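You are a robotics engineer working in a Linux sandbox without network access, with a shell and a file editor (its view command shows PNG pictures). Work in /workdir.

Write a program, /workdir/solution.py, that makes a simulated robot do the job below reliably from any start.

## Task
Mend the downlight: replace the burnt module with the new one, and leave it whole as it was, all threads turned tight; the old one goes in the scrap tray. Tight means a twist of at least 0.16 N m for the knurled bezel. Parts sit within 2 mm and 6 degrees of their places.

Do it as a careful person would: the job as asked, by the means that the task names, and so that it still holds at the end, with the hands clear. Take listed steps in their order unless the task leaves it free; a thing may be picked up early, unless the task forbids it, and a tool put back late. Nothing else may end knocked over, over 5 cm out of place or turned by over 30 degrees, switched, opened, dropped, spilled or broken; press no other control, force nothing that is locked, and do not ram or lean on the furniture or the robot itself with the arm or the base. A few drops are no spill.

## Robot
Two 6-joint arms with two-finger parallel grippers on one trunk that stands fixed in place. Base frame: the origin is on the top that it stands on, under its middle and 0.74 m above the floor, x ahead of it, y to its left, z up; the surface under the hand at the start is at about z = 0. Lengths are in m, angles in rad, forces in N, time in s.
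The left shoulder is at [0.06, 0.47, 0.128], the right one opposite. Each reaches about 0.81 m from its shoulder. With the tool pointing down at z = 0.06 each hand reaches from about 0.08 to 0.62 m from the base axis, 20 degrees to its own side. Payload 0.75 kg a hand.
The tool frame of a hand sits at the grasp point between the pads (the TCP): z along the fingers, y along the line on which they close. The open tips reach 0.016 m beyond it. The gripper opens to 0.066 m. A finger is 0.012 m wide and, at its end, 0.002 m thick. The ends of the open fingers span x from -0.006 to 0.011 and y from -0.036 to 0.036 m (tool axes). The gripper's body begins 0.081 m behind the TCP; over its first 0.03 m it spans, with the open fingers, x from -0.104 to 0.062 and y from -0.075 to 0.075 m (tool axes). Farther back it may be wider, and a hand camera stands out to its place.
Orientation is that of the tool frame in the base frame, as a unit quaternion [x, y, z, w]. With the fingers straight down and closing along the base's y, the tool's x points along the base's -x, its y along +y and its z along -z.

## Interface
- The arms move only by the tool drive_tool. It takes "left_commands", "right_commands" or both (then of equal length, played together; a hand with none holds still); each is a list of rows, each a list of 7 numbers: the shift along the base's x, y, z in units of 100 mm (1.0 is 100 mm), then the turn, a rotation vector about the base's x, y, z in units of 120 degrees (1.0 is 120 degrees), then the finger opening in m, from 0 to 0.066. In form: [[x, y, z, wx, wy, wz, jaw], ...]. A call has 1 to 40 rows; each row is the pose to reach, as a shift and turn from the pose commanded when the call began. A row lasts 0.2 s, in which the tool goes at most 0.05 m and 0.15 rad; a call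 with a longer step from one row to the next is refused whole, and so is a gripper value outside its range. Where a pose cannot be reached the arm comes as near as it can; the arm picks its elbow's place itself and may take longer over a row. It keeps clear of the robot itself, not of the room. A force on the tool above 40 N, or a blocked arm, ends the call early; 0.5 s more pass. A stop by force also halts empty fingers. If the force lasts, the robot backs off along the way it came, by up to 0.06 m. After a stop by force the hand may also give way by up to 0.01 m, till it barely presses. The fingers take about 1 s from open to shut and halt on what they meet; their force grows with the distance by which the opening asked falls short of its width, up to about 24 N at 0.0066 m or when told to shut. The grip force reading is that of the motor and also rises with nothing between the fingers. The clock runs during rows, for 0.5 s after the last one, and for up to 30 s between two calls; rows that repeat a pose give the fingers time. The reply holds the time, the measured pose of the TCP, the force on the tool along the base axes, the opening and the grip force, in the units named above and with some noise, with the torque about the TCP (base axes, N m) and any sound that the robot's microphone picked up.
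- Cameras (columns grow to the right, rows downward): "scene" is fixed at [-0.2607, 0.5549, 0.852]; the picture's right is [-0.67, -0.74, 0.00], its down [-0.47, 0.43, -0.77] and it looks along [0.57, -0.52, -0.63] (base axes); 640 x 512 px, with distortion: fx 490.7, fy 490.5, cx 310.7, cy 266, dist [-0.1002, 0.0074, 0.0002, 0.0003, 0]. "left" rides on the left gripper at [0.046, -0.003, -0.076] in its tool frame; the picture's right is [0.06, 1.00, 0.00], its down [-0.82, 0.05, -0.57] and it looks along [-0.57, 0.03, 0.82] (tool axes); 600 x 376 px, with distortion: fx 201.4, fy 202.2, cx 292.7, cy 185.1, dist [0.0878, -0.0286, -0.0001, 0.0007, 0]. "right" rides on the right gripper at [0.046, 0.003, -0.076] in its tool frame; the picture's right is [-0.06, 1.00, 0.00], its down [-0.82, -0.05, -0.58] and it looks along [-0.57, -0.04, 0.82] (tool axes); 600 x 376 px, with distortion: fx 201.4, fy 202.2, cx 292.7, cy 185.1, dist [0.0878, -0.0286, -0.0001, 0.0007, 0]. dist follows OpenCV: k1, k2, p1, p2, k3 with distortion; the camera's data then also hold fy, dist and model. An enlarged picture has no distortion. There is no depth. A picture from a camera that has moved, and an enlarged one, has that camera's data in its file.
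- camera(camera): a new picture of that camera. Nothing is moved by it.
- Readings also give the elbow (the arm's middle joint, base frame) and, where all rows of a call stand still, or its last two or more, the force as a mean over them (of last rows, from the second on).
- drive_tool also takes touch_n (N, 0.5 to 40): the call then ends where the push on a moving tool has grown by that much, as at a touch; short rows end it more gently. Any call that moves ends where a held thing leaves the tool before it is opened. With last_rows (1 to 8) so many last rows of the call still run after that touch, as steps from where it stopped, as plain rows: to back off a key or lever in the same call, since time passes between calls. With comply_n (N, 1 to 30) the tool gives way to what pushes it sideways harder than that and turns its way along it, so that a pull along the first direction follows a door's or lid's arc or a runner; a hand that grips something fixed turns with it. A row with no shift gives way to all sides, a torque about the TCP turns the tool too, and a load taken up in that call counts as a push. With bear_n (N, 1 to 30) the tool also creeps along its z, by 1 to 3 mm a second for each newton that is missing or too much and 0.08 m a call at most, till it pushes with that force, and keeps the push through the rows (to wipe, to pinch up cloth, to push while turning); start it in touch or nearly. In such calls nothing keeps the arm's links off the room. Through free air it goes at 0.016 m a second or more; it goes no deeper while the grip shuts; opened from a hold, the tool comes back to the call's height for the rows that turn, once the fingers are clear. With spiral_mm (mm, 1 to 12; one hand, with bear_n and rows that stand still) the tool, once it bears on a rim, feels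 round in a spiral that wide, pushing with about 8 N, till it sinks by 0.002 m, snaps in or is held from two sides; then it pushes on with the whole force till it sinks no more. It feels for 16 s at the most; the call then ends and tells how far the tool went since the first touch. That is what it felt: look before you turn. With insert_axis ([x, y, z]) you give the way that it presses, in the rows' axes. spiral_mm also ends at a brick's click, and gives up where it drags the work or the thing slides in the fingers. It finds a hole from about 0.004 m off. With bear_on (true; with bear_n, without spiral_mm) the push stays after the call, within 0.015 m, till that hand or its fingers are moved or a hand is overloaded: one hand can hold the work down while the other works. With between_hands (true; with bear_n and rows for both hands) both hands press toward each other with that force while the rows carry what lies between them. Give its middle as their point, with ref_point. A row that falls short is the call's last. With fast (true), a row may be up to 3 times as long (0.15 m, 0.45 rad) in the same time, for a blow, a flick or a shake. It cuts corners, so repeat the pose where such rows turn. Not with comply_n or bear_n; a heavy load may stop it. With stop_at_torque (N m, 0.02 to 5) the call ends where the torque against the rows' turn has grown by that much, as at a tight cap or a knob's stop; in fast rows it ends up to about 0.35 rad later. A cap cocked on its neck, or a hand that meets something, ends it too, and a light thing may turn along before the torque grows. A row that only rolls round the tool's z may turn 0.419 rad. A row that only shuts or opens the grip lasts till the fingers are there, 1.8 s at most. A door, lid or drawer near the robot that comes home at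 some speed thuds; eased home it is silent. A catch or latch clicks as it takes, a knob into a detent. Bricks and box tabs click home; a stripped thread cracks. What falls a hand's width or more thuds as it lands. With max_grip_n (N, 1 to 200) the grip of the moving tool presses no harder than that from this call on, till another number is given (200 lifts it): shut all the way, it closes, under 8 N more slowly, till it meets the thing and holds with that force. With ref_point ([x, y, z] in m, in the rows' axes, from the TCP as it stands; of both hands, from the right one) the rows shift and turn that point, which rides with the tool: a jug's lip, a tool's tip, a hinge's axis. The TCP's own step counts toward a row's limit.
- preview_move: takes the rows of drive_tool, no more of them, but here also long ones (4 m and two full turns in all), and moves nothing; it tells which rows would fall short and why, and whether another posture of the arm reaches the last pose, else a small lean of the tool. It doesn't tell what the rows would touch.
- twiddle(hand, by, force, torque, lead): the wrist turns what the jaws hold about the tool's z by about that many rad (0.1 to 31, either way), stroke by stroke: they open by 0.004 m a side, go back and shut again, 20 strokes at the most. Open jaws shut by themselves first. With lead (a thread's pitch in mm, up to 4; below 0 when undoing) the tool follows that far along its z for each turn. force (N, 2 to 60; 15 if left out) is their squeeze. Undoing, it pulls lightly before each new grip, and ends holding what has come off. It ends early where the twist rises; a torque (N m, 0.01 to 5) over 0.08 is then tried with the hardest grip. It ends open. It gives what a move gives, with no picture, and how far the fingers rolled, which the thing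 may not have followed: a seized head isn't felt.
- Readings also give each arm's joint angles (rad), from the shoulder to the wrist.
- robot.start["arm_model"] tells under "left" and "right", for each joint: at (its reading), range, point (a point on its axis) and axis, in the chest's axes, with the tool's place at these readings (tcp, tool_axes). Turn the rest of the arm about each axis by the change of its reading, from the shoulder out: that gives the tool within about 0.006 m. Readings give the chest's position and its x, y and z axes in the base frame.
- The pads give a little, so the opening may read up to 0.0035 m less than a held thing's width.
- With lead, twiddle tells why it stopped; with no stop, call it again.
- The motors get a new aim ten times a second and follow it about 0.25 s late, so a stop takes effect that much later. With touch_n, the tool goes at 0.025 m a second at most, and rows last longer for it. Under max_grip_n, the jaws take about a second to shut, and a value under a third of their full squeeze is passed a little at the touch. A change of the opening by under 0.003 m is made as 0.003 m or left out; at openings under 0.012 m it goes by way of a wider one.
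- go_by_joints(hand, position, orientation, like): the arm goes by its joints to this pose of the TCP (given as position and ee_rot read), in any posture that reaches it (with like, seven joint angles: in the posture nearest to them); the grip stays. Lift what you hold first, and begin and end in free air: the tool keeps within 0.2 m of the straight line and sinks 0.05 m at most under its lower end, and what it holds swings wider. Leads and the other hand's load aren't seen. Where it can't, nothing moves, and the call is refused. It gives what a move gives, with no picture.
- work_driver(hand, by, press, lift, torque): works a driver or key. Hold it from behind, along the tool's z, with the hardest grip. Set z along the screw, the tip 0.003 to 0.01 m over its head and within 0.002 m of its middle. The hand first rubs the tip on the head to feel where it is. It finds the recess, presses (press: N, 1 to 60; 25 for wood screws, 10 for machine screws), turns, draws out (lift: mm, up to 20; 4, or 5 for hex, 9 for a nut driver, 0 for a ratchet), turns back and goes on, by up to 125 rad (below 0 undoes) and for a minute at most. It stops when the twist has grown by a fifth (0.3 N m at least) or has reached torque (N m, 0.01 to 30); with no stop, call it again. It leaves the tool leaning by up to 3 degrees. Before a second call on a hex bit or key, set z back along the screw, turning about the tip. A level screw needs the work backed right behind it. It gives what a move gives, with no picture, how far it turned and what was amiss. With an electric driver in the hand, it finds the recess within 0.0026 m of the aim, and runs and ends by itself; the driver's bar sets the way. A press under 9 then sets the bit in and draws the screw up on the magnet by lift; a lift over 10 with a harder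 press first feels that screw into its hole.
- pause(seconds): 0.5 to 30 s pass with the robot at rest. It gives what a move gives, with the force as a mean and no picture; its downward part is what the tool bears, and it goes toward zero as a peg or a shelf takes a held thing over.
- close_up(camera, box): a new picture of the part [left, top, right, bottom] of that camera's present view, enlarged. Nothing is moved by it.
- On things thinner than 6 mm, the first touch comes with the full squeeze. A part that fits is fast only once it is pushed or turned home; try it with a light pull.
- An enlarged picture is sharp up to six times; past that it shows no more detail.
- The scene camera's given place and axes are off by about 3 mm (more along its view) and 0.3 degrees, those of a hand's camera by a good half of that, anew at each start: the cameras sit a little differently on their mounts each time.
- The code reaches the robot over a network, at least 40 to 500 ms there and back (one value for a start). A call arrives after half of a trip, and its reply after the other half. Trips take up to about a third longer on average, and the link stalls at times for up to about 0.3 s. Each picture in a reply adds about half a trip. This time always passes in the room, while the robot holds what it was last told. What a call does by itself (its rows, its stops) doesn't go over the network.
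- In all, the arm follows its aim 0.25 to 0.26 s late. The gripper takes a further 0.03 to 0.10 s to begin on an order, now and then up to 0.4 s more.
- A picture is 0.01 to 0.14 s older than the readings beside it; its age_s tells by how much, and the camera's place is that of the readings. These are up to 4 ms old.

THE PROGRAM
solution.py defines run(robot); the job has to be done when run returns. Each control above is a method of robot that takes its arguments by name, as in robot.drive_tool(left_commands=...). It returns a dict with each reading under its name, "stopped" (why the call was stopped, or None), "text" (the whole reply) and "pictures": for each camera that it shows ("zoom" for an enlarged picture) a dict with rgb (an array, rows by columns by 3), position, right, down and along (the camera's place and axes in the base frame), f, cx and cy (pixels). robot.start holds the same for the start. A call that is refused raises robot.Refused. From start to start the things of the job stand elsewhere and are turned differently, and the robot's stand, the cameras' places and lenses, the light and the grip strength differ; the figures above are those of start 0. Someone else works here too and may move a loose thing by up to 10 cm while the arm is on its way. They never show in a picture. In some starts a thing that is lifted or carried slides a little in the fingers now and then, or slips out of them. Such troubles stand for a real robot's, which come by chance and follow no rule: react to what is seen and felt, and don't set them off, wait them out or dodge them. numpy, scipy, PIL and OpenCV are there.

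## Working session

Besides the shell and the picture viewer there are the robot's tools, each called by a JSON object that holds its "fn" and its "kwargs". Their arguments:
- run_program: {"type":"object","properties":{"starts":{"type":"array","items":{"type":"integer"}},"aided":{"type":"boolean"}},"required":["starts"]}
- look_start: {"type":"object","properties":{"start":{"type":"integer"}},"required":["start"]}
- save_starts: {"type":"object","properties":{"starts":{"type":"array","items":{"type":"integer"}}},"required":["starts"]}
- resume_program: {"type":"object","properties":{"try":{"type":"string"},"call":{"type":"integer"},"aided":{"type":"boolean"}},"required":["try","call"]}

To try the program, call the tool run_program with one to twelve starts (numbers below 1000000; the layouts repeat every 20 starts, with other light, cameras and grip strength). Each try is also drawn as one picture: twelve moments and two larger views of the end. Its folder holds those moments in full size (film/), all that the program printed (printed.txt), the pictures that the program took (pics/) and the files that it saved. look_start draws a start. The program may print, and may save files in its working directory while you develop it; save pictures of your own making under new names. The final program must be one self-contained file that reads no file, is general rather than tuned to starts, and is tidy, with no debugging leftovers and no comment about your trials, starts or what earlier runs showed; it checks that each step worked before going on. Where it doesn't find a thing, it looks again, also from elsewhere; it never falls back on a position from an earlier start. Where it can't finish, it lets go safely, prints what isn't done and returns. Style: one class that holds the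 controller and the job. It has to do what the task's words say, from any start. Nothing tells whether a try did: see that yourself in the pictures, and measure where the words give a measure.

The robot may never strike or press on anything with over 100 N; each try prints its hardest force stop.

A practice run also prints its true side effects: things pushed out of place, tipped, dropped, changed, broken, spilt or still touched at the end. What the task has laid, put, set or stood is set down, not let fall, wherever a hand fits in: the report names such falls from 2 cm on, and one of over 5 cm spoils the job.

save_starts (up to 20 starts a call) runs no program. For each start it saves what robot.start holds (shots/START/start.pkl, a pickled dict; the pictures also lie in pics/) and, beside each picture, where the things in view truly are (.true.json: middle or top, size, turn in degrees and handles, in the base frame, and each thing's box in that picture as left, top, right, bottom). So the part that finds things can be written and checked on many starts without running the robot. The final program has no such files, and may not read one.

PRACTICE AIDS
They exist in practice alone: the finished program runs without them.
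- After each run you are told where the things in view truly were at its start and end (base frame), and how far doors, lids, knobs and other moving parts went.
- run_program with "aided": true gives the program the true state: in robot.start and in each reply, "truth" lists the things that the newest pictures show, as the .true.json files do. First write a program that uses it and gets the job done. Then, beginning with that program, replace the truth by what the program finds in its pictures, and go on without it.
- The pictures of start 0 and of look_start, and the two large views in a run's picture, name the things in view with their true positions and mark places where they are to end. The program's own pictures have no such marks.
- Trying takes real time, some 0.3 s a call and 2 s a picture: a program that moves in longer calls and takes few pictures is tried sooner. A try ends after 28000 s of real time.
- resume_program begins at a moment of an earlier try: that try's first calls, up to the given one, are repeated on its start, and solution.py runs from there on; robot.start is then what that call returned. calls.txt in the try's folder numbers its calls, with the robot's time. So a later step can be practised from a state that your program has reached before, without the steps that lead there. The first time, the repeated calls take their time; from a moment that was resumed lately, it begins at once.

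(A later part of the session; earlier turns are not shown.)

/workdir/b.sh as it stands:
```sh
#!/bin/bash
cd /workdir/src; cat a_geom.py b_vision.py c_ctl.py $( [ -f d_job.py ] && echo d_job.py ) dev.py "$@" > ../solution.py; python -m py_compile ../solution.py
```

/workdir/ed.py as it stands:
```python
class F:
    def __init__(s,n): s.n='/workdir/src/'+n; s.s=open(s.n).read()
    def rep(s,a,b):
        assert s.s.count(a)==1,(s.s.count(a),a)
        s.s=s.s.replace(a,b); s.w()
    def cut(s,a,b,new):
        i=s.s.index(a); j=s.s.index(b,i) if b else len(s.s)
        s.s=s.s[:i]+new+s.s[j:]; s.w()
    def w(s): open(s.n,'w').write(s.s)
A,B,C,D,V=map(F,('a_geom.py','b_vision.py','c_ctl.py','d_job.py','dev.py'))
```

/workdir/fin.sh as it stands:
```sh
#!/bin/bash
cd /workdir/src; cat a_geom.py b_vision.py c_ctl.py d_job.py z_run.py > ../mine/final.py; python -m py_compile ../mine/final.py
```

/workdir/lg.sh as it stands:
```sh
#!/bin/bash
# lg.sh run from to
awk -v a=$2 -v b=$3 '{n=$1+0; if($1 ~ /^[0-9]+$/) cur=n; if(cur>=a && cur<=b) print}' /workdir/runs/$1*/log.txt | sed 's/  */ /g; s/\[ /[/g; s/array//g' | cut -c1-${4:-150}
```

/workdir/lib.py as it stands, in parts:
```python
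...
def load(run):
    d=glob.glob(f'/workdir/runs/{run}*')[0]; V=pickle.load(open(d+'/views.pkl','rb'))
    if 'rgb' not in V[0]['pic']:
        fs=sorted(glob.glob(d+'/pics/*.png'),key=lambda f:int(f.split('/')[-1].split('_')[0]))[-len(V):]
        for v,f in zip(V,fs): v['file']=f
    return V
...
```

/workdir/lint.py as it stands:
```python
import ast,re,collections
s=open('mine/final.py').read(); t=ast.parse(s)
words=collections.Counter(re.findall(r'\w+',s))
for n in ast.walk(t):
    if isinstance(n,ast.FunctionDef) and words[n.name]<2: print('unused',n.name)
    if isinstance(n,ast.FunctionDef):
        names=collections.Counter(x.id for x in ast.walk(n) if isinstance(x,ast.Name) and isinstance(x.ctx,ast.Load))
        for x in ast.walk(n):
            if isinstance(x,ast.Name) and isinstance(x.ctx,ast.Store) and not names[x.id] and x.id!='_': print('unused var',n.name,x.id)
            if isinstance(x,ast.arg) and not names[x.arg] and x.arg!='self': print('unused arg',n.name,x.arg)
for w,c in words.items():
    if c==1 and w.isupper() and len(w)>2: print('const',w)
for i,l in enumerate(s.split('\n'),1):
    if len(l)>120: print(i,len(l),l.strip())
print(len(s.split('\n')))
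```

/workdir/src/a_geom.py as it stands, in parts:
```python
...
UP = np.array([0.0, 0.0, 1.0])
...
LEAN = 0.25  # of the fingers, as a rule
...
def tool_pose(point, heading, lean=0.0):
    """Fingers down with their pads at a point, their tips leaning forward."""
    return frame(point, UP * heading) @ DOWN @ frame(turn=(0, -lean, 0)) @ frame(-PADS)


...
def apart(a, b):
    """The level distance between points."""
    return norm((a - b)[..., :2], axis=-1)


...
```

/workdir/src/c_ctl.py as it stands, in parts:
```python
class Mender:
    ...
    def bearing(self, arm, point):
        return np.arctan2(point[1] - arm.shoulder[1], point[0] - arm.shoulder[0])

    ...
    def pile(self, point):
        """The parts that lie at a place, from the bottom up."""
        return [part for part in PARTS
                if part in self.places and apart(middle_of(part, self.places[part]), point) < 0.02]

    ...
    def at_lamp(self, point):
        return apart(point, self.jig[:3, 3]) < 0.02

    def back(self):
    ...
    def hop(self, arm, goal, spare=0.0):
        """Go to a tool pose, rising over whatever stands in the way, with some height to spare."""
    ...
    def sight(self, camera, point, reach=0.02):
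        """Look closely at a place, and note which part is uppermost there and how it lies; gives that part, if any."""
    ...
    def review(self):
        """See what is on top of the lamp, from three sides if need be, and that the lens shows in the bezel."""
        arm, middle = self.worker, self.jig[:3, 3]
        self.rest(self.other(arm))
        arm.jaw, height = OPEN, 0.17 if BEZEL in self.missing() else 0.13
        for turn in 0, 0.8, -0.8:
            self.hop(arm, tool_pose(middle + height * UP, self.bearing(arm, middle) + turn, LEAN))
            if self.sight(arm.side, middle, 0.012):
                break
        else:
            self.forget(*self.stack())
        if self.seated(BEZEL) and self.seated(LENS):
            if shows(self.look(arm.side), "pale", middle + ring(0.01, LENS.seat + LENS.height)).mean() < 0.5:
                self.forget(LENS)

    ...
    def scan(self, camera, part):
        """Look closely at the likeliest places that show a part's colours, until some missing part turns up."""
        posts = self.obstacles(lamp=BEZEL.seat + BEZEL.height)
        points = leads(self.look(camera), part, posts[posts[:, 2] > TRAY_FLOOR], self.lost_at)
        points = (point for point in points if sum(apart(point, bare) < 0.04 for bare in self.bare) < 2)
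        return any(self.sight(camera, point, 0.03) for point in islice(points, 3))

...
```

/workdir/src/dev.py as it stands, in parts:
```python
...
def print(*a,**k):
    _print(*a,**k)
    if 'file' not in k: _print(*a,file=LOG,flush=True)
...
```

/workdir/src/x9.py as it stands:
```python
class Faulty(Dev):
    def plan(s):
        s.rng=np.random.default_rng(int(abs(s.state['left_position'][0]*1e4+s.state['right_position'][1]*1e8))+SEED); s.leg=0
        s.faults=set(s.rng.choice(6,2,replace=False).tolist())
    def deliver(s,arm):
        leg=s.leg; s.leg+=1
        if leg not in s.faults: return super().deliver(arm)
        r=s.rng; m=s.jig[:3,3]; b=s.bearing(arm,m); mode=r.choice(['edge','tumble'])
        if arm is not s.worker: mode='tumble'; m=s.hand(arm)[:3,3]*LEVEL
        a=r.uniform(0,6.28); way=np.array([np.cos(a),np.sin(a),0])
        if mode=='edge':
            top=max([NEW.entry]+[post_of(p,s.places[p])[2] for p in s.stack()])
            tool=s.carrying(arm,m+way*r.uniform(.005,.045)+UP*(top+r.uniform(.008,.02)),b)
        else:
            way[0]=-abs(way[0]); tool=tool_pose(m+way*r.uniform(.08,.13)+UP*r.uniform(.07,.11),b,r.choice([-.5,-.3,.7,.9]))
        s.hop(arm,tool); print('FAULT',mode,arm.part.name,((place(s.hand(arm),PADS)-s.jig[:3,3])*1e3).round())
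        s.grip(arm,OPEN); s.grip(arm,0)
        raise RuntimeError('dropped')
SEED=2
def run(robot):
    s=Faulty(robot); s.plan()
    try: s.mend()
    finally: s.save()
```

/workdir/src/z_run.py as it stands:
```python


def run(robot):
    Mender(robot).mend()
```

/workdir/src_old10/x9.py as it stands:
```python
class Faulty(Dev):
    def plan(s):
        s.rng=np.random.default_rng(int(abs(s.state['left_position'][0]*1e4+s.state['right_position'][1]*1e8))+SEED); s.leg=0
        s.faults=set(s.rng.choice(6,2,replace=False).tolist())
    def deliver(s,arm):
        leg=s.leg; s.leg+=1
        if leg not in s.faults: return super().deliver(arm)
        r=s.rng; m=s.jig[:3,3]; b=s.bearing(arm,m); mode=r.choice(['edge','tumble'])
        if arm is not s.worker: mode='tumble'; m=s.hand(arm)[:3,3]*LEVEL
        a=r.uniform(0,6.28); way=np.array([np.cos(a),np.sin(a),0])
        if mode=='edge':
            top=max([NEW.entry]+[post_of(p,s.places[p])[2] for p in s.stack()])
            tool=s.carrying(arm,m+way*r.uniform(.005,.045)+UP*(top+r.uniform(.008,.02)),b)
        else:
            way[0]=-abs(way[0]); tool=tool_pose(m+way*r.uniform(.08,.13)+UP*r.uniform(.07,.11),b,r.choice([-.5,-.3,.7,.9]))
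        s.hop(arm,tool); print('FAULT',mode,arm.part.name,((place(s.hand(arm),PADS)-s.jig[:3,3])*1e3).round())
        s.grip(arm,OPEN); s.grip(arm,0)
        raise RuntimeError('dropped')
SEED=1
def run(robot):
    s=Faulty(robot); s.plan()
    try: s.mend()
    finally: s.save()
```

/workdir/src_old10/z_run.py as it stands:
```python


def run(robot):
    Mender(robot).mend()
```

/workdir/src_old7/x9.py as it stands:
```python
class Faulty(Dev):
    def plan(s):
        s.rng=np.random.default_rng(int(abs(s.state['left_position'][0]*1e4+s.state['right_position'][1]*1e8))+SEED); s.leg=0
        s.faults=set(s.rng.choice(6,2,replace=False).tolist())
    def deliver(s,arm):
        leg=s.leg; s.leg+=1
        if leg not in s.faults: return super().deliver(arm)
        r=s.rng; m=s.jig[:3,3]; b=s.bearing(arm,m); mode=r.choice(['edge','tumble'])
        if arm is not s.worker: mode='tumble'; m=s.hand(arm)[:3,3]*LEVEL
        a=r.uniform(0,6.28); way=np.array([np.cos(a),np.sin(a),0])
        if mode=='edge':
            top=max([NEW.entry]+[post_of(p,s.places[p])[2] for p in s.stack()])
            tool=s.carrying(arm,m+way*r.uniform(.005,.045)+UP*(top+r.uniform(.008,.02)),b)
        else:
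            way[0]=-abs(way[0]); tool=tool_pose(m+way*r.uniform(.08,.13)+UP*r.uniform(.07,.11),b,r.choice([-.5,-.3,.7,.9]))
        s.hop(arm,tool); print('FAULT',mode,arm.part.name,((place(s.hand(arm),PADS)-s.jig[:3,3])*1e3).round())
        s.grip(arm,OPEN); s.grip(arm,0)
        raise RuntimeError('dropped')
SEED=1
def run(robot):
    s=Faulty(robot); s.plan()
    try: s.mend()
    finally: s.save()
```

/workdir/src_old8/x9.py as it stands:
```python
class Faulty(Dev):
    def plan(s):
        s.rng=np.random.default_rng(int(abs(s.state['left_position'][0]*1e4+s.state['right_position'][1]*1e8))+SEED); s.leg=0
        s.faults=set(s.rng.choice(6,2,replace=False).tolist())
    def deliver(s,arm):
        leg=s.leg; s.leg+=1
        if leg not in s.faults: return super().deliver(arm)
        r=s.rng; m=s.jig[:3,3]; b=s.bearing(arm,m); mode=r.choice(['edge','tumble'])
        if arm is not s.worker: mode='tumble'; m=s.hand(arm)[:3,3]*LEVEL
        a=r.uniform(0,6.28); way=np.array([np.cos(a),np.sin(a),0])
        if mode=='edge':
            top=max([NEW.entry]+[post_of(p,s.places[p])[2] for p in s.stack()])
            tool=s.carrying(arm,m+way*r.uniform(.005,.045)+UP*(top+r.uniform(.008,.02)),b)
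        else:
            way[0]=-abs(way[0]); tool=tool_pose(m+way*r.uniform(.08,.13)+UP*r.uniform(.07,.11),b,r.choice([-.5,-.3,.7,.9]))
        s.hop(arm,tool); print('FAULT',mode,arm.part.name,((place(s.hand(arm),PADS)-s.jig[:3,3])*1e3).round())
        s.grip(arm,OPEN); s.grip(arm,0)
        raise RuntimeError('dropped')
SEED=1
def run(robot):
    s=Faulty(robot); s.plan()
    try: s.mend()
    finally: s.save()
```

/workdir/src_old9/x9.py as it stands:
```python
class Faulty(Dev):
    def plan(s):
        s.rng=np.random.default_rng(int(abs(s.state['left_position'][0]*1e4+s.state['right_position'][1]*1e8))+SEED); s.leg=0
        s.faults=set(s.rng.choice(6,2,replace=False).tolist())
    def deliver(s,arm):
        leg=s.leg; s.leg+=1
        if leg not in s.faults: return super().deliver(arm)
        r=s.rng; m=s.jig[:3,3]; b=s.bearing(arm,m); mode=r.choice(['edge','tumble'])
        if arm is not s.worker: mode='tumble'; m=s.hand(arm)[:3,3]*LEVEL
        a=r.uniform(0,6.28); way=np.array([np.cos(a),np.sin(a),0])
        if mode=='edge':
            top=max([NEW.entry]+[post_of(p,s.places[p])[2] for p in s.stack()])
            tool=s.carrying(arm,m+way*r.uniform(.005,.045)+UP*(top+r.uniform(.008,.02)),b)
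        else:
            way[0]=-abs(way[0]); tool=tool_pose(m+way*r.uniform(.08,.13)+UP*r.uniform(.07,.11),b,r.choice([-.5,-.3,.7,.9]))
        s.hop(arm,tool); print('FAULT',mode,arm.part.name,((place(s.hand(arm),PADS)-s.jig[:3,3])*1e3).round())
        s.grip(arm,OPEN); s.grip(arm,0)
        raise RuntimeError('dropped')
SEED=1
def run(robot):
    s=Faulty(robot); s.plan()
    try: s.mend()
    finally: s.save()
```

```bash
cd /workdir; rm -rf src_old11; cp -r src src_old11; sed -n 295,322p src/c_ctl.py; python - <<'E'
from ed import *
C.rep("""        for turn in 0, 0.8, -0.8:
            self.hop(arm, tool_pose(middle + height * UP, self.bearing(arm, middle) + turn, LEAN))
            if self.sight(arm.side, middle, 0.012):""","""        for turn, reach in (0, 0.012), (0.8, 0.025), (-0.8, 0.025):
            self.hop(arm, tool_pose(middle + height * UP, self.bearing(arm, middle) + turn, LEAN))
            if self.sight(arm.side, middle, reach):""")
C.rep("self.places[part]), point) < 0.02]","self.places[part]), point) < 0.026]")
C.rep("return apart(point, self.jig[:3, 3]) < 0.02\n","return apart(point, self.jig[:3, 3]) < 0.026\n")
C.rep("""        return any(self.sight(camera, point, 0.03) for point in islice(points, 3))""","""        reach, count = (0.05, 5) if self.lenient else (0.03, 3)
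        return any(self.sight(camera, point, reach) for point in islice(points, count))""")
E
diff -r src src_old11; ./lg.sh 049_start150 0 100000 200 | grep -n -B25 -A6 -i "45\.\|stopped\|>>" | head -120
```

```text
        """Go up or down to a tool pose until there or until something is met; tells how far short it is."""
        shift, turn = self.miss(arm, goal)
        way, free, stalls = np.sign(shift[2]), None, 0
        for _ in range(40):
            left = way * shift[2]
            if left < 0.001 or stalls > 3:
                break
            step, steer = min(pace, left), stalls < 2
            self.nudge(arm, np.r_[shift[:2] * steer, way * step], 0.6 * turn * steer)
            shift, turn = self.miss(arm, goal)
            stalls = stalls + 1 if left - way * shift[2] < 0.6 * step else 0
            against = -way * self.push(arm)
            if free is not None and against - free > (4 if stalls else 10):
                break
            if free is None or not stalls:
                free = against
        return way * shift[2]

    def roll(self, arm, angle, pace=0.4, **options):
        """Turn the last joint alone; a positive angle screws a thread in."""
        count = int(abs(angle) / pace) + 1
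        return self.drive(arm, [arm.aim + np.eye(6)[5] * angle * k / count for k in range(1, count + 1)], **options)

    def grip(self, arm, opening):
        arm.jaw = opening
        self.drive(arm, [arm.aim])

    # ------------------------------------------------------------ looking
diff -r src/c_ctl.py src_old11/c_ctl.py
111c111
<                 if part in self.places and apart(middle_of(part, self.places[part]), point) < 0.026]
---
>                 if part in self.places and apart(middle_of(part, self.places[part]), point) < 0.02]
125c125
<         return apart(point, self.jig[:3, 3]) < 0.026
---
>         return apart(point, self.jig[:3, 3]) < 0.02
400c400
<         for turn, reach in (0, 0.012), (0.8, 0.025), (-0.8, 0.025):
---
>         for turn in 0, 0.8, -0.8:
402c402
<             if self.sight(arm.side, middle, reach):
---
>             if self.sight(arm.side, middle, 0.012):
445,446c445
<         reach, count = (0.05, 5) if self.lenient else (0.03, 3)
<         return any(self.sight(camera, point, reach) for point in islice(points, count))
---
>         return any(self.sight(camera, point, 0.03) for point in islice(points, 3))
391-Trouble: the new module is nowhere to be seen.
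392-289 586 ==== recover {'beze': [200, 87, 26, 0], 'refl': [250, 179, 9, 0], 'lens': [250, 179, 20, 0], 'burn': [309, 336, 12, 0]}
393-292 590 REVIEW
394-292 590 REST right
395-293 594 travel err [-2.3 2.6 -2.2] l [-2.4 2.6 127.8] tilt [7.4 -11.9] q6 0.04 F [-2.7, 2.4, -0.7] M [-0.02, 0.01, 0.01] w 0.0659
396-294 594 sight left [321.42 49.48 0. ] ['new '] share 0.57 score 40 new module at [-5.52 7.69 60.8 ] tilt 176.2 yaw 179.5
397-294 594 ==== step {'beze': [200, 87, 26, 0], 'refl': [250, 179, 9, 0], 'lens': [250, 179, 20, 0], 'burn': [309, 336, 12, 0], 'new ': [316, 57, 70, 176]}
398-294 594 TAKE new module
399-294 594 REST right
400-294 594 APPROACH left new module 
401-295 603 travel err [0.9 -3. -0.1] l [-53.8 12. 105.4] tilt [46.6 -6.7] q6 -2.01 F [-0.3, -0.6, 0.6] M [-0.03, 0.08, -0.03] w 0.0659
402-296 603 sight left [315.9 57.17 69.66] ['new '] None
403-297 603 sight left [315.9 57.17 69.66] ['new '] None
404-297 603 ==== step {'beze': [200, 87, 26, 0], 'refl': [250, 179, 9, 0], 'lens': [250, 179, 20, 0], 'burn': [309, 336, 12, 0]}
405-297 603 FIND
406-297 603 scan scene new module
407-299 603 sight scene [410. 155. 0.] ['new '] None
408-300 603 sight scene [378.75 13.75 0. ] ['new ', 'new '] share 0.78 score 45 new module at [374.61 26.49 8.73] tilt 164.7 yaw -59.2
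409-300 603 ==== step {'beze': [200, 87, 26, 0], 'refl': [250, 179, 9, 0], 'lens': [250, 179, 20, 0], 'burn': [309, 336, 12, 0], 'new ': [375, 26, 13, 165]}
410-300 603 TAKE new module
411-300 603 REST right
412-300 603 APPROACH left new module 
413-302 636 travel err [0.4 3. 36.4] l [54.3 -18. 110.9] tilt [-0.3 -1.3] q6 2.35 F [-3.1, 4.6, -1.3] M [-0.02, -0.06, 0.0] w 0.0579
414-303 637 travel err [1.7 -0. -0.4] l [55.6 -21.1 74.1] tilt [-0.2 -1.6] q6 2.35 F [0.5, 0.2, 1.3] M [0.03, 0.03, 0.0] w 0.0579
415-304 637 sight left [374.61 26.49 12.63] ['new ', 'new '] share 0.77 score 49 new module at [381.49 25.91 0.32] tilt 170.9 yaw -118.7
416:305 650 travel err [0. 0. -3.7] l [45.5 -25.5 67.3] tilt [14.3 2.2] q6 -1.02 F [2.0, -5.0, -0.1] M [-0.03, 0.04, -0.03] w 0.0579
417-306 650 sight left [381.49 25.91 10.96] ['new ', 'new '] share 0.82 score 55 new module at [379.93 25.72 -2.19] tilt 164.8 yaw -59.2
418-306 650 GRASP left new module 
419-307 657 travel err [0.2 -2.3 4.6] l [59.3 -26.1 39.7] tilt [14.4 -1.6] q6 -1.01 F [0.7, 0.0, 1.3] M [0.06, -0.02, 0.01] w 0.0579
420-307 657 CREEP left 0.007
421-308 658 . -7.0 l [58.5 -23.2 30.3] tilt [14.2 -1.6] q6 -1.01 F [-0.5, -2.1, 0.9] M [0.0, 0.02, -0.02] w 0.0579
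422-309 659 . -7.0 l [59.8 -24.2 25.8] tilt [14.3 -1.8] q6 -1.01 F [-0.1, -0.1, 1.5] M [0.02, 0.03, 0.0] w 0.0579
423-310 660 . -7.0 l [59.2 -22.7 19.5] tilt [13.9 -1.2] q6 -1.02 F [-0.4, 3.5, -0.1] M [-0.05, -0.01, 0.01] w 0.0579
424-311 661 . -7.0 l [59.1 -22.7 11.6] tilt [14. -1.3] q6 -1.04 F [0.6, -0.5, 1.6] M [0.01, 0.07, -0.03] w 0.0579
425-311 661 SETTLE left 0.001
426-312 662 . 0.0 l [58.6 -22.9 10.5] tilt [13.8 -0.8] q6 -1.04 F [-3.1, 4.7, -0.8] M [-0.03, 0.01, -0.04] w 0.0579
427-313 663 . 1.1 l [58.8 -25. 13.8] tilt [13.8 -0.7] q6 -1.04 F [-2.5, 3.4, 0.9] M [-0.03, -0.01, 0.07] w 0.0579
428-314 664 . -0.0 l [58.2 -24. 9.2] tilt [13.8 -0.8] q6 -1.03 F [2.3, -3.8, -1.5] M [0.06, 0.01, 0.03] w 0.0579
429-315 665 . 1.9 l [58.2 -23.8 9.6] tilt [13.8 -0.8] q6 -1.03 F [2.6, -3.4, -1.5] M [0.01, 0.0, 0.04] w 0.0579
430-316 666 . 1.7 l [59.4 -23.9 11.2] tilt [14. -1.1] q6 -1.02 F [1.7, -2.8, -1.9] M [-0.03, -0.06, 0.02] w 0.0579
431-317 668 grip l [59.5 -23.9 11.6] tilt [13.9 -1.3] q6 -1.02 F [1.3, -2.6, -0.2] M [0.01, 0.01, -0.06] w 0.0394
432-317 668 CREEP left 0.005
433-318 669 . 5.0 l [60.7 -23.2 23.2] tilt [-15.2 0.3] q6 -1.02 F [-0.1, -0.5, -2.2] M [-0.04, 0.0, 0.01] w 0.0394
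434-319 670 . 5.0 l [61. -24.6 29.3] tilt [-14.8 -0.5] q6 -1.02 F [2.0, -4.0, -1.0] M [-0.01, 0.0, 0.02] w 0.0394
435-320 670 inspect new module at [380.74 24.78 9.97] tilt 164.8 yaw -59.0 d [0.28 -0.05 0.53] 0.6
436-320 670 ==== step {'beze': [200, 87, 26, 0], 'refl': [250, 179, 9, 0], 'lens': [250, 179, 20, 0], 'burn': [309, 336, 12, 0]}
437-321 670 SET_DOWN left [130. 240. 0.]
438-322 677 travel err [1.4 -2.1 0.5] l [61.7 -26.5 85.4] tilt [-14.9 -1. ] q6 -0.97 F [1.0, 0.2, -0.7] M [-0.03, -0.04, 0.0] w 0.0394
439-323 685 travel err [0.2 2.6 6.7] l [-191. 192.2 30. ] tilt [-0.5 0.1] q6 1.85 F [0.9, -1.9, -1.4] M [0.05, -0.06, 0.0] w 0.0394
440-324 686 travel err [-0.4 -0.5 0.8] l [-191.9 189.2 24.1] tilt [-1.7 1.1] q6 1.86 F [-0.7, 0.5, -0.7] M [0.04, 0.04, -0.01] w 0.0394
441-324 686 CREEP left 
442-325 687 . -4.0 l [-190.8 189.6 26.3] tilt [-0.9 0.5] q6 1.91 F [-0.3, 0.3, 2.1] M [0.04, 0.02, 0.01] w 0.0394
443-326 688 . -4.0 l [-191.2 191.2 22.3] tilt [-1.4 0.9] q6 1.92 F [-0.2, -0.1, 0.9] M [0.02, -0.01, -0.03] w 0.0394
444-327 689 . -4.0 l [-190.6 190.1 18.3] tilt [-1.5 1. ] q6 1.93 F [0.0, -0.4, 1.2] M [0.02, 0.02, -0.02] w 0.0394
445-328 690 . -4.0 l [-191.8 191.4 14.4] tilt [-1.6 0.8] q6 1.96 F [0.7, 1.8, 5.3] M [0.06, -0.01, -0.01] w 0.0394
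446-329 691 . -2.7 l [-191.9 189.7 13.8] tilt [-2. 0.9] q6 1.97 F [-3.6, 12.1, 18.8] M [-0.02, -0.24, 0.13] w 0.0394
447-329 691 LET_GO left
448:330 692 >> ['stops so far: 1, the hardest at 45 N', 'stopped in row 1 (left hand): the force on the tool passed its limit at 45 N (the readings are from after the stop); the commanded pose is now the 
449:Trouble: stopped in row 1 (left hand): the force on the tool passed its limit at 45 N (the readings are from after the stop); the commanded pose is now the measured one.
450-330 692 ==== recover {'beze': [200, 87, 26, 0], 'refl': [250, 179, 9, 0], 'lens': [250, 179, 20, 0], 'burn': [309, 336, 12, 0], 'new ': [129, 239, 6, 178]}
451:331 694 >> ['stops so far: 1, the hardest at 45 N']
452-332 695 LET_GO left
453-332 695 CREEP left 0.008
454:333 696 >> ['stops so far: 1, the hardest at 45 N']
455-333 696 . 8.0 l [-192.9 186.7 18.2] tilt [-15.4 -23.7] q6 1.89 F [0.0, -0.2, -2.8] M [-0.02, -0.04, 0.03] w 0.0547
456:334 697 >> ['stops so far: 1, the hardest at 45 N']
457-334 697 . 8.0 l [-196.4 190.5 27.1] tilt [-15. -24.3] q6 1.85 F [0.7, -2.2, -1.1] M [0.01, -0.02, 0.02] w 0.0547
458:335 698 >> ['stops so far: 1, the hardest at 45 N']
459-335 698 . 8.0 l [-196.9 191.4 34.8] tilt [-16. -23.2] q6 1.80 F [-0.5, -0.7, -2.2] M [-0.03, -0.03, 0.0] w 0.0547
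460:336 699 >> ['stops so far: 1, the hardest at 45 N']
461-336 699 . 4.0 l [-195.4 190.4 39.3] tilt [-15.6 -23.3] q6 1.76 F [0.1, 0.2, -2.7] M [-0.03, 0.01, -0.01] w 0.0547
462:337 700 >> ['stops so far: 1, the hardest at 45 N']
463-337 700 travel err [-1.1 0.6 0.5] l [-196.5 191. 57.8] tilt [-15.8 -23.5] q6 1.69 F [0.5, 0.4, -1.1] M [-0.02, -0.01, 0.04] w 0.0547
464-338 701 REVIEW
465-338 701 REST right
466:339 702 >> ['stops so far: 1, the hardest at 45 N']
467-339 702 travel err [-0.4 0.6 -0.5] l [-196.3 191. 68.5] tilt [-15.6 -23.6] q6 1.65 F [0.2, 0.3, -2.1] M [-0.03, 0.01, 0.01] w 0.0659
468:340 707 >> ['stops so far: 1, the hardest at 45 N']
469-340 707 travel err [-1.2 0.3 -13.5] l [-1.4 0.5 116.4] tilt [6.4 -11.5] q6 0.06 F [-1.8, 3.1, -1.6] M [0.0, -0.01, -0.03] w 0.0659
470-340 707 sight left [321.42 49.48 0. ] [] None
471:341 710 >> ['stops so far: 1, the hardest at 45 N']
472-341 710 travel err [-0.5 -2.1 1.6] l [-0.5 -2. 131.6] tilt [13.9 -2.7] q6 -0.89 F [-2.0, 3.3, 0.0] M [-0.02, 0.0, -0.02] w 0.0659
473-341 710 sight left [321.42 49.48 0. ] [] None
474:342 715 >> ['stops so far: 1, the hardest at 45 N']
475-342 715 travel err [1.3 1.2 1. ] l [1.3 1.2 131. ] tilt [-3.2 -13.8] q6 0.98 F [-1.4, 1.9, -0.1] M [0.04, -0.04, 0.03] w 0.0659
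476-342 715 sight left [321.42 49.48 0. ] [] None
477-342 715 ==== step {'beze': [200, 87, 26, 0], 'refl': [250, 179, 9, 0], 'lens': [250, 179, 20, 0], 'burn': [309, 336, 12, 0], 'new ': [129, 239, 6, 178]}
478-342 715 TAKE new module
479-342 715 REST right
480-342 715 APPROACH left new module 
481:343 721 >> ['stops so far: 1, the hardest at 45 N']
482-343 721 travel err [-0.9 1.4 12.7] l [-231.4 196. 66.8] tilt [36.2 -4.9] q6 0.90 F [0.2, -0.9, 0.4] M [-0.04, 0.01, -0.03] w 0.0579
483:344 722 >> ['stops so far: 1, the hardest at 45 N']
484-344 722 travel err [-0.3 0.4 1.3] l [-230.8 195. 55.5] tilt [36.7 -4.9] q6 0.84 F [-1.6, 0.2, 1.8] M [0.07, 0.0, 0.01] w 0.0579
485-345 722 correct True share 0.99 [0.03 -0. -0.05 -0.18 -0.05 -0.07]
486-345 722 sight left [129.21 239.34 6.28] ['new '] share 0.99 score 94 new module at [129.28 237.98 -0.25] tilt 179.7 yaw -4.6
487:346 726 >> ['stops so far: 1, the hardest at 45 N']
488-346 726 travel err [0.9 -1. 1.2] l [-231.3 193.1 69.4] tilt [36.5 -5.2] q6 0.89 F [-0.2, -0.1, -2.0] M [-0.07, 0.01, -0.04] w 0.0579
489:347 728 >> ['stops so far: 1, the hardest at 45 N']
490-347 728 travel err [0.6 -0.4 12.3] l [-222. 164.4 67.7] tilt [29.1 22.9] q6 0.59 F [0.9, 2.5, 0.1] M [-0.02, 0.02, -0.03] w 0.0579
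491:348 729 >> ['stops so far: 1, the hardest at 45 N']
492-348 729 travel err [1. 1.2 0.1] l [-221.6 166. 55.5] tilt [29.2 22.9] q6 0.57 F [-0.2, -0.2, 1.5] M [0.05, 0.03, 0.01] w 0.0579
493-349 729 correct True share 0.95 [0.01 0. -0.02 -0.13 -0.13 -0.06]
494-349 729 sight left [129.28 237.97 7.5 ] ['new '] share 0.95 score 88 new module at [128.89 238. -0.28] tilt 179.5 yaw 120.2
495:350 733 >> ['stops so far: 1, the hardest at 45 N']
496-350 733 travel err [0.4 0.1 2. ] l [-222.2 165.3 70.2] tilt [29.2 22.6] q6 0.60 F [0.9, 0.3, -2.5] M [-0.07, -0.01, -0.02] w 0.0579
497:351 742 >> ['stops so far: 1, the hardest at 45 N']
498-351 742 travel err [-0.6 0.9 23.8] l [-237. 212.4 67.3] tilt [41.9 -21.8] q6 -2.49 F [0.0, -1.3, 2.2] M [0.07, -0.06, 0.01] w 0.0579
499:352 743 >> ['stops so far: 1, the hardest at 45 N']
500-352 743 travel err [0.4 -0.6 7.1] l [-236. 210.8 50.5] tilt [41.8 -22.3] q6 -2.58 F [-1.3, -0.1, 2.0] M [0.16, -0.03, 0.07] w 0.0579
501-353 743 correct True share 0.93 [-0.04 -0.25 -0.21 0.83 -0.46 -1.25]
502-353 743 sight left [128.9 237.99 7.5 ] ['new '] share 0.93 score 87 new module at [129.44 238.59 -0.67] tilt 179.6 yaw -0.1
503-353 743 GRASP left new module 
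504:354 755 >> ['stops so far: 1, the hardest at 45 N']
505-354 755 travel err [1.1 -1.2 -3.4] l [-191. 187.7 23.6] tilt [29.4 22.9] q6 0.55 F [0.4, 3.0, 1.2] M [-0.1, -0.07, -0.02] w 0.0579
506-354 755 CREEP left 0.007
507:355 756 >> ['stops so far: 1, the hardest at 45 N']
508-355 756 . -7.0 l [-191.6 189.6 16.4] tilt [29.1 22.9] q6 0.54 F [-0.2, -0.3, 1.2] M [0.04, 0.0, -0.06] w 0.0579
509:356 757 >> ['stops so far: 1, the hardest at 45 N']
510-356 757 . -6.9 l [-191.8 190.4 8.9] tilt [29.1 22.9] q6 0.53 F [-0.1, -1.4, 1.3] M [0.05, -0.01, 0.04] w 0.0579
```

```bash
cd /workdir; ls runs/049_start150 runs/049_start150/pics | head -40; ls runs/049_start150/pics | sed -n '1,400p' | awk -F_ '$1>=318 && $1<=350' | grep png
```

```text
runs/049_start150:
calls.txt
film
film.png
log.pkl
log.txt
marks.txt
pics
printed.txt
solution.py
views.pkl

runs/049_start150/pics:
000_left.json
000_left.png
000_right.json
000_right.png
000_scene.json
000_scene.png
001_scene.json
001_scene.png
002_zoom.json
002_zoom.png
005_scene.json
005_scene.png
006_scene.json
006_scene.png
007_zoom.json
007_zoom.png
009_zoom.json
009_zoom.png
012_zoom.json
012_zoom.png
014_zoom.json
014_zoom.png
017_zoom.json
017_zoom.png
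019_zoom.json
019_zoom.png
022_zoom.json
319_right.png
320_zoom.png
321_zoom.png
323_zoom.png
325_right.png
326_zoom.png
328_right.png
335_zoom.png
337_zoom.png
338_zoom.png
339_scene.png
340_zoom.png
341_zoom.png
345_zoom.png
348_zoom.png
```

View /workdir/start0/pics/000_scene.png

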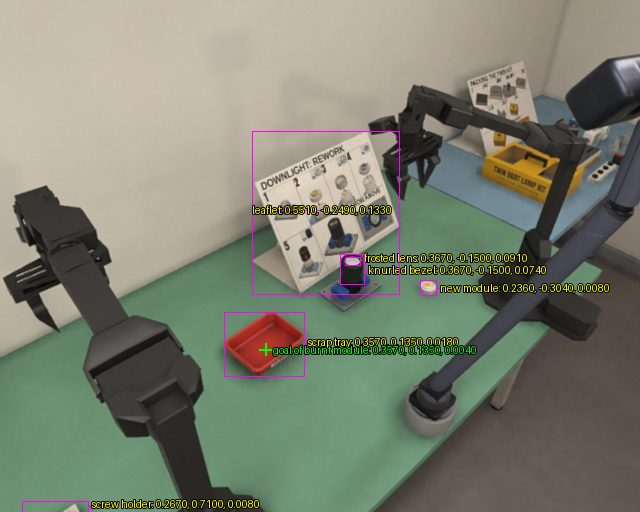

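```bash
cd /workdir; ./b.sh x9.py
```

```text
(no output)
```

{"fn": "run_program", "kwargs": {"starts": [144,154]}}

```text
start 144: the program ran to its end; ended at 744 s after 536 calls; force stops 0; side effects: none; picture: runs/050_start144/film.png
truly, at the start (base frame, m): new module middle [0.181, -0.297, 0.008], turned -129.0 degrees; frosted lens middle [0.317, -0.05, 0.091], turned -90.0 degrees; knurled bezel middle [0.317, -0.05, 0.074], turned -90.0 degrees; scrap tray top [0.307, 0.235, 0.004], turned -87.0 degrees; scrap tray middle [0.307, 0.235, 0.018], turned -87.0 degrees; leaflet middle [0.499, -0.163, 0.133], turned -81.0 degrees
truly, at the end (base frame, m): frosted lens middle [0.318, -0.05, 0.091], turned -89.0 degrees; knurled bezel middle [0.317, -0.05, 0.075], turned 114.0 degrees; burnt module middle [0.306, 0.235, 0.012], turned -76.0 degrees; scrap tray top [0.307, 0.235, 0.004], turned -87.0 degrees; scrap tray middle [0.307, 0.235, 0.018], turned -87.0 degrees; leaflet middle [0.499, -0.163, 0.133], turned -81.0 degrees
FAULT tumble burnt module [-60. 108.  73.]
Trouble: dropped.
Trouble: the fingers missed the new module.
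FAULT edge new module [-6.  2. 86.]
Trouble: dropped.
Trouble: the right arm does not get where it is sent.
The bezel is down and holds a twist of over 0.26 N m.
The downlight is mended.

start 154: the program ran to its end; ended at 1202 s after 702 calls; force stops 0; side effects: none; picture: runs/050_start154/film.png
truly, at the start (base frame, m): new module middle [0.271, 0.043, 0.008], turned 126.0 degrees; frosted lens middle [0.367, 0.0, 0.091], turned -90.0 degrees; knurled bezel middle [0.367, 0.0, 0.074], turned -90.0 degrees; scrap tray top [0.357, 0.285, 0.004], turned -87.0 degrees; scrap tray middle [0.357, 0.285, 0.018], turned -87.0 degrees; leaflet middle [0.602, -0.004, 0.133], turned -97.0 degrees
truly, at the end (base frame, m): frosted lens middle [0.367, -0.001, 0.091], turned -98.0 degrees; knurled bezel middle [0.367, 0.0, 0.074], turned 7.0 degrees; burnt module middle [0.355, 0.287, 0.012], turned -64.0 degrees; scrap tray top [0.357, 0.285, 0.004], turned -87.0 degrees; scrap tray middle [0.357, 0.285, 0.018], turned -87.0 degrees
FAULT edge bezel [ 16.  12. 136.]
Trouble: dropped.
FAULT edge new module [-9. 15. 94.]
Trouble: dropped.
Trouble: the new module is not in the hand as it should be.
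Trouble: the bezel is nowhere to be seen.
Trouble: the bezel is not in the hand as it should be.
The bezel is down and holds a twist of over 0.25 N m.
The downlight is mended.
```

```bash
cd /workdir; grep -n -B14 -A12 "does not get where" runs/050_start144/log.txt | cut -c1-220
```

```text
417-296   415       .   8.0 r [ -24.5 -299.2   33.2] tilt [-10.6 -14.2] q6 -0.24 F [-0.3, 0.7, -1.5] M [0.01, -0.06, -0.05] w 0.0545
418-297   416     travel err [-0.2 -0.8 -0.3] r [ -24.7 -300.    50.9] tilt [-10.7 -14.1] q6 -0.24 F [-0.1, 0.5, -1.7] M [0.0, -0.01, -0.03] w 0.0545
419-298   416   correct True share 0.89 [-0.17 -0.13  0.16  0.22  0.01  0.1 ]
420-298   416   sight right [ 289.53 -360.07    8.54] ['new '] share 0.89 score 78 new module at [ 290.19 -359.77   -0.99] tilt 173.9 yaw -60.8
421-298   416 ==== step {'beze': [190, -89, 26, 0], 'refl': [260, -199, 9, 0], 'lens': [260, -199, 20, 0], 'burn': [310, 244, 12, 0], 'new ': [290, -360, 8, 180]}
422-298   416 TAKE new module
423-298   416   REST left
424-298   416   APPROACH right new module 
425-299   419     travel err [-0.5 -0.2 -0.4] r [ -24.6 -300.3   66.9] tilt [-10.6 -14.2] q6 -0.25 F [-0.1, 0.8, -2.1] M [0.02, -0.07, -0.03] w 0.0577
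426-300   426     travel err [-1.6  0.  24.3] r [ -37.5 -346.9   67.6] tilt [10.2 45.8] q6 -2.51 F [0.2, 0.0, 1.7] M [-0.05, 0.04, -0.01] w 0.0577
427-301   427     travel err [ 0.  -0.9  0. ] r [ -35.8 -347.8   43.5] tilt [10.6 46.1] q6 -2.63 F [1.1, 0.4, 0.4] M [0.01, 0.06, 0.03] w 0.0577
428-302   427     correct True share 0.82 [ 0.41  0.21  0.17  0.66  0.67 -0.25]
429-302   427     sight right [ 290.4  -359.76    7.5 ] ['new '] share 0.82 score 73 new module at [ 291.32 -360.13    0.74] tilt 179.6 yaw -180.0
430-303   430     travel err [-0.9 -0.2  2.8] r [ -35.5 -347.6   71.8] tilt [11.1 46.1] q6 -2.51 F [-0.3, 0.0, -1.6] M [-0.04, -0.04, -0.03] w 0.0577
431:Trouble: the right arm does not get where it is sent.
432-304   436 ==== recover {'beze': [190, -89, 26, 0], 'refl': [260, -199, 9, 0], 'lens': [260, -199, 20, 0], 'burn': [310, 244, 12, 0]}
433-307   439 LET_GO right
434-307   439   CREEP right  0.008
435-308   440     .   8.0 r [-166.8 -337.1   96.7] tilt [-31.1  16.3] q6 -0.81 F [-0.3, 1.3, -2.0] M [0.03, -0.07, 0.03] w 0.0577
436-309   441     .   8.0 r [-169.5 -337.4  104.9] tilt [-31.   16.3] q6 -0.79 F [-0.7, -0.6, -0.8] M [0.0, -0.05, 0.01] w 0.0577
437-310   442     .   8.0 r [-168.8 -336.2  112.5] tilt [-31.   16.3] q6 -0.77 F [-0.6, -0.4, -1.5] M [0.01, -0.05, 0.01] w 0.0577
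438-311   442     .   5.9 r [-170.1 -336.6  118.6] tilt [-31.   16.2] q6 -0.77 F [0.0, 0.0, -1.0] M [0.04, -0.06, 0.01] w 0.0577
439-312   443   travel err [-0.1 -0.  -0.3] r [-170.2 -336.6  136.3] tilt [-31.   16.3] q6 -0.74 F [0.2, -0.4, -2.0] M [0.02, -0.11, 0.07] w 0.0577
440-312   443 REVIEW
441-312   443   REST left
442-313   447   travel err [-2.5 -1.3 -9.7] r [ -2.8  -1.5 120.2] tilt [ 6.3 11. ] q6 -0.01 F [-1.3, -3.3, -1.8] M [0.04, 0.01, 0.06] w 0.0655
443-314   447   sight right [315.2  -61.14   0.  ] ['new '] None
```

```bash
cd /workdir; python - <<'E'
import pickle, numpy as np
np.set_printoptions(precision=2,suppress=True,linewidth=200)
L=pickle.load(open('runs/050_start144/log.pkl','rb'))
for i in range(301,308):
    c,a,r=L[i]
    print(i+1,c,{k:(len(v) if isinstance(v,list) else v) for k,v in a.items()}, r.get('stopped'), r.get('right_joint angles'), r.get('right_position'), r.get('clock'))
c,a,r=L[303]
print(np.array(a['right_commands']))
E
grep -n "^30[3-6]" runs/050_start144/calls.txt | cut -c1-400
```

```text
302 close_up {'camera': 'right', 'box': 4} None None None None
303 drive_tool {'right_commands': 2} None [-0.501, -0.101, 0.0, 2.606, 1.028, 1.23, -2.512] [0.2855, -0.4095, 0.0799] 430.5
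304 drive_tool {'right_commands': 40} None [0.098, -0.316, 0.0, 2.52, 0.374, 1.511, -0.82] [0.1569, -0.3874, 0.0973] 435.9
305 pause {'seconds': 1} None [0.098, -0.316, 0.0, 2.52, 0.372, 1.513, -0.819] [0.1571, -0.3876, 0.0974] 437.5
306 go_by_joints {'hand': 'left', 'position': 3, 'orientation': 4, 'like': 7} None [0.098, -0.316, 0.0, 2.52, 0.37, 1.513, -0.819] [0.1571, -0.3877, 0.0974] 438.3
307 go_by_joints {'hand': 'right', 'position': 3, 'orientation': 4, 'like': 7} None [0.098, -0.318, 0.0, 2.52, 0.37, 1.511, -0.819] [0.1574, -0.3876, 0.0975] 439.2
308 drive_tool {'right_commands': 1} None [0.098, -0.333, 0.0, 2.494, 0.368, 1.548, -0.81] [0.1601, -0.3881, 0.1066] 440.0
[[-0.08  0.08 -0.01 -0.    0.04  0.01  0.06]
 [-0.15  0.14  0.02 -0.    0.07  0.01  0.06]
 [-0.23  0.19  0.04 -0.01  0.1   0.02  0.06]
 [-0.3   0.23  0.07 -0.01  0.14  0.02  0.06]
 [-0.38  0.27  0.09 -0.02  0.17  0.02  0.06]
 [-0.46  0.3   0.11 -0.03  0.2   0.02  0.06]
 [-0.53  0.32  0.12 -0.04  0.24  0.02  0.06]
 [-0.61  0.35  0.14 -0.06  0.27  0.02  0.06]
 [-0.68  0.36  0.15 -0.07  0.3   0.02  0.06]
 [-0.75  0.37  0.16 -0.09  0.33  0.02  0.06]
 [-0.82  0.38  0.17 -0.11  0.35  0.01  0.06]
 [-0.89  0.38  0.17 -0.13  0.38  0.01  0.06]
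 [-0.96  0.38  0.17 -0.15  0.4   0.    0.06]
 [-1.02  0.37  0.17 -0.17  0.43 -0.01  0.06]
 [-1.08  0.36  0.17 -0.19  0.45 -0.01  0.06]
 [-1.13  0.34  0.16 -0.21  0.47 -0.02  0.06]
 [-1.19  0.32  0.16 -0.24  0.48 -0.04  0.06]
 [-1.24  0.3   0.16 -0.26  0.5  -0.05  0.06]
 [-1.28  0.28  0.15 -0.29  0.51 -0.06  0.06]
 [-1.32  0.25  0.15 -0.32  0.53 -0.08  0.06]
 [-1.36  0.22  0.14 -0.34  0.54 -0.09  0.06]
 [-1.4   0.19  0.13 -0.37  0.54 -0.11  0.06]
 [-1.43  0.15  0.12 -0.39  0.55 -0.13  0.06]
 [-1.48  0.12  0.09 -0.42  0.56 -0.15  0.06]
 [-1.52  0.07  0.06 -0.45  0.56 -0.17  0.06]
 [-1.54  0.04  0.03 -0.47  0.57 -0.19  0.06]
 [-1.55 -0.    0.01 -0.5   0.56 -0.21  0.06]
 [-1.56 -0.04 -0.01 -0.52  0.56 -0.23  0.06]
 [-1.56 -0.07 -0.03 -0.54  0.55 -0.26  0.06]
 [-1.56 -0.11 -0.05 -0.56  0.54 -0.28  0.06]
 [-1.55 -0.14 -0.08 -0.58  0.53 -0.31  0.06]
 [-1.54 -0.17 -0.08 -0.6   0.51 -0.34  0.06]
 [-1.49 -0.19 -0.03 -0.6   0.49 -0.37  0.06]
 [-1.46 -0.2   0.   -0.61  0.47 -0.39  0.06]
 [-1.44 -0.23  0.02 -0.62  0.45 -0.42  0.06]
 [-1.41 -0.25  0.04 -0.63  0.43 -0.45  0.06]
 [-1.39 -0.27  0.06 -0.64  0.41 -0.47  0.06]
 [-1.36 -0.29  0.07 -0.64  0.39 -0.5   0.06]
 [-1.32 -0.3   0.09 -0.64  0.37 -0.53  0.06]
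 [-1.29 -0.31  0.1  -0.64  0.35 -0.55  0.06]]
303:303 430.5 s drive_tool
304:304 435.9 s drive_tool
305:305 437.5 s pause
306:306 438.3 s go_by_joints
```

```bash
cd /workdir; ./fin.sh; python lint.py; cp mine/final.py solution.py; wc solution.py; awk 'length>120' solution.py | wc -l; grep -n "open(\|pickle\|truth\|print(" solution.py
```

```text
unused run
unused __init__
const INTER_AREA
const INTER_LINEAR
const BORDER_CONSTANT
const BORDER_REPLICATE
1656
 1655 10038 79955 solution.py
0
1560:                print(f"The bezel is down and holds a twist of over {growth:.2f} N m.")
1629:            print(f"Trouble: {trouble}.")
1651:        print("Not done: " + "; ".join(self.undone()) + "." if self.undone() else "The downlight is mended.")
```

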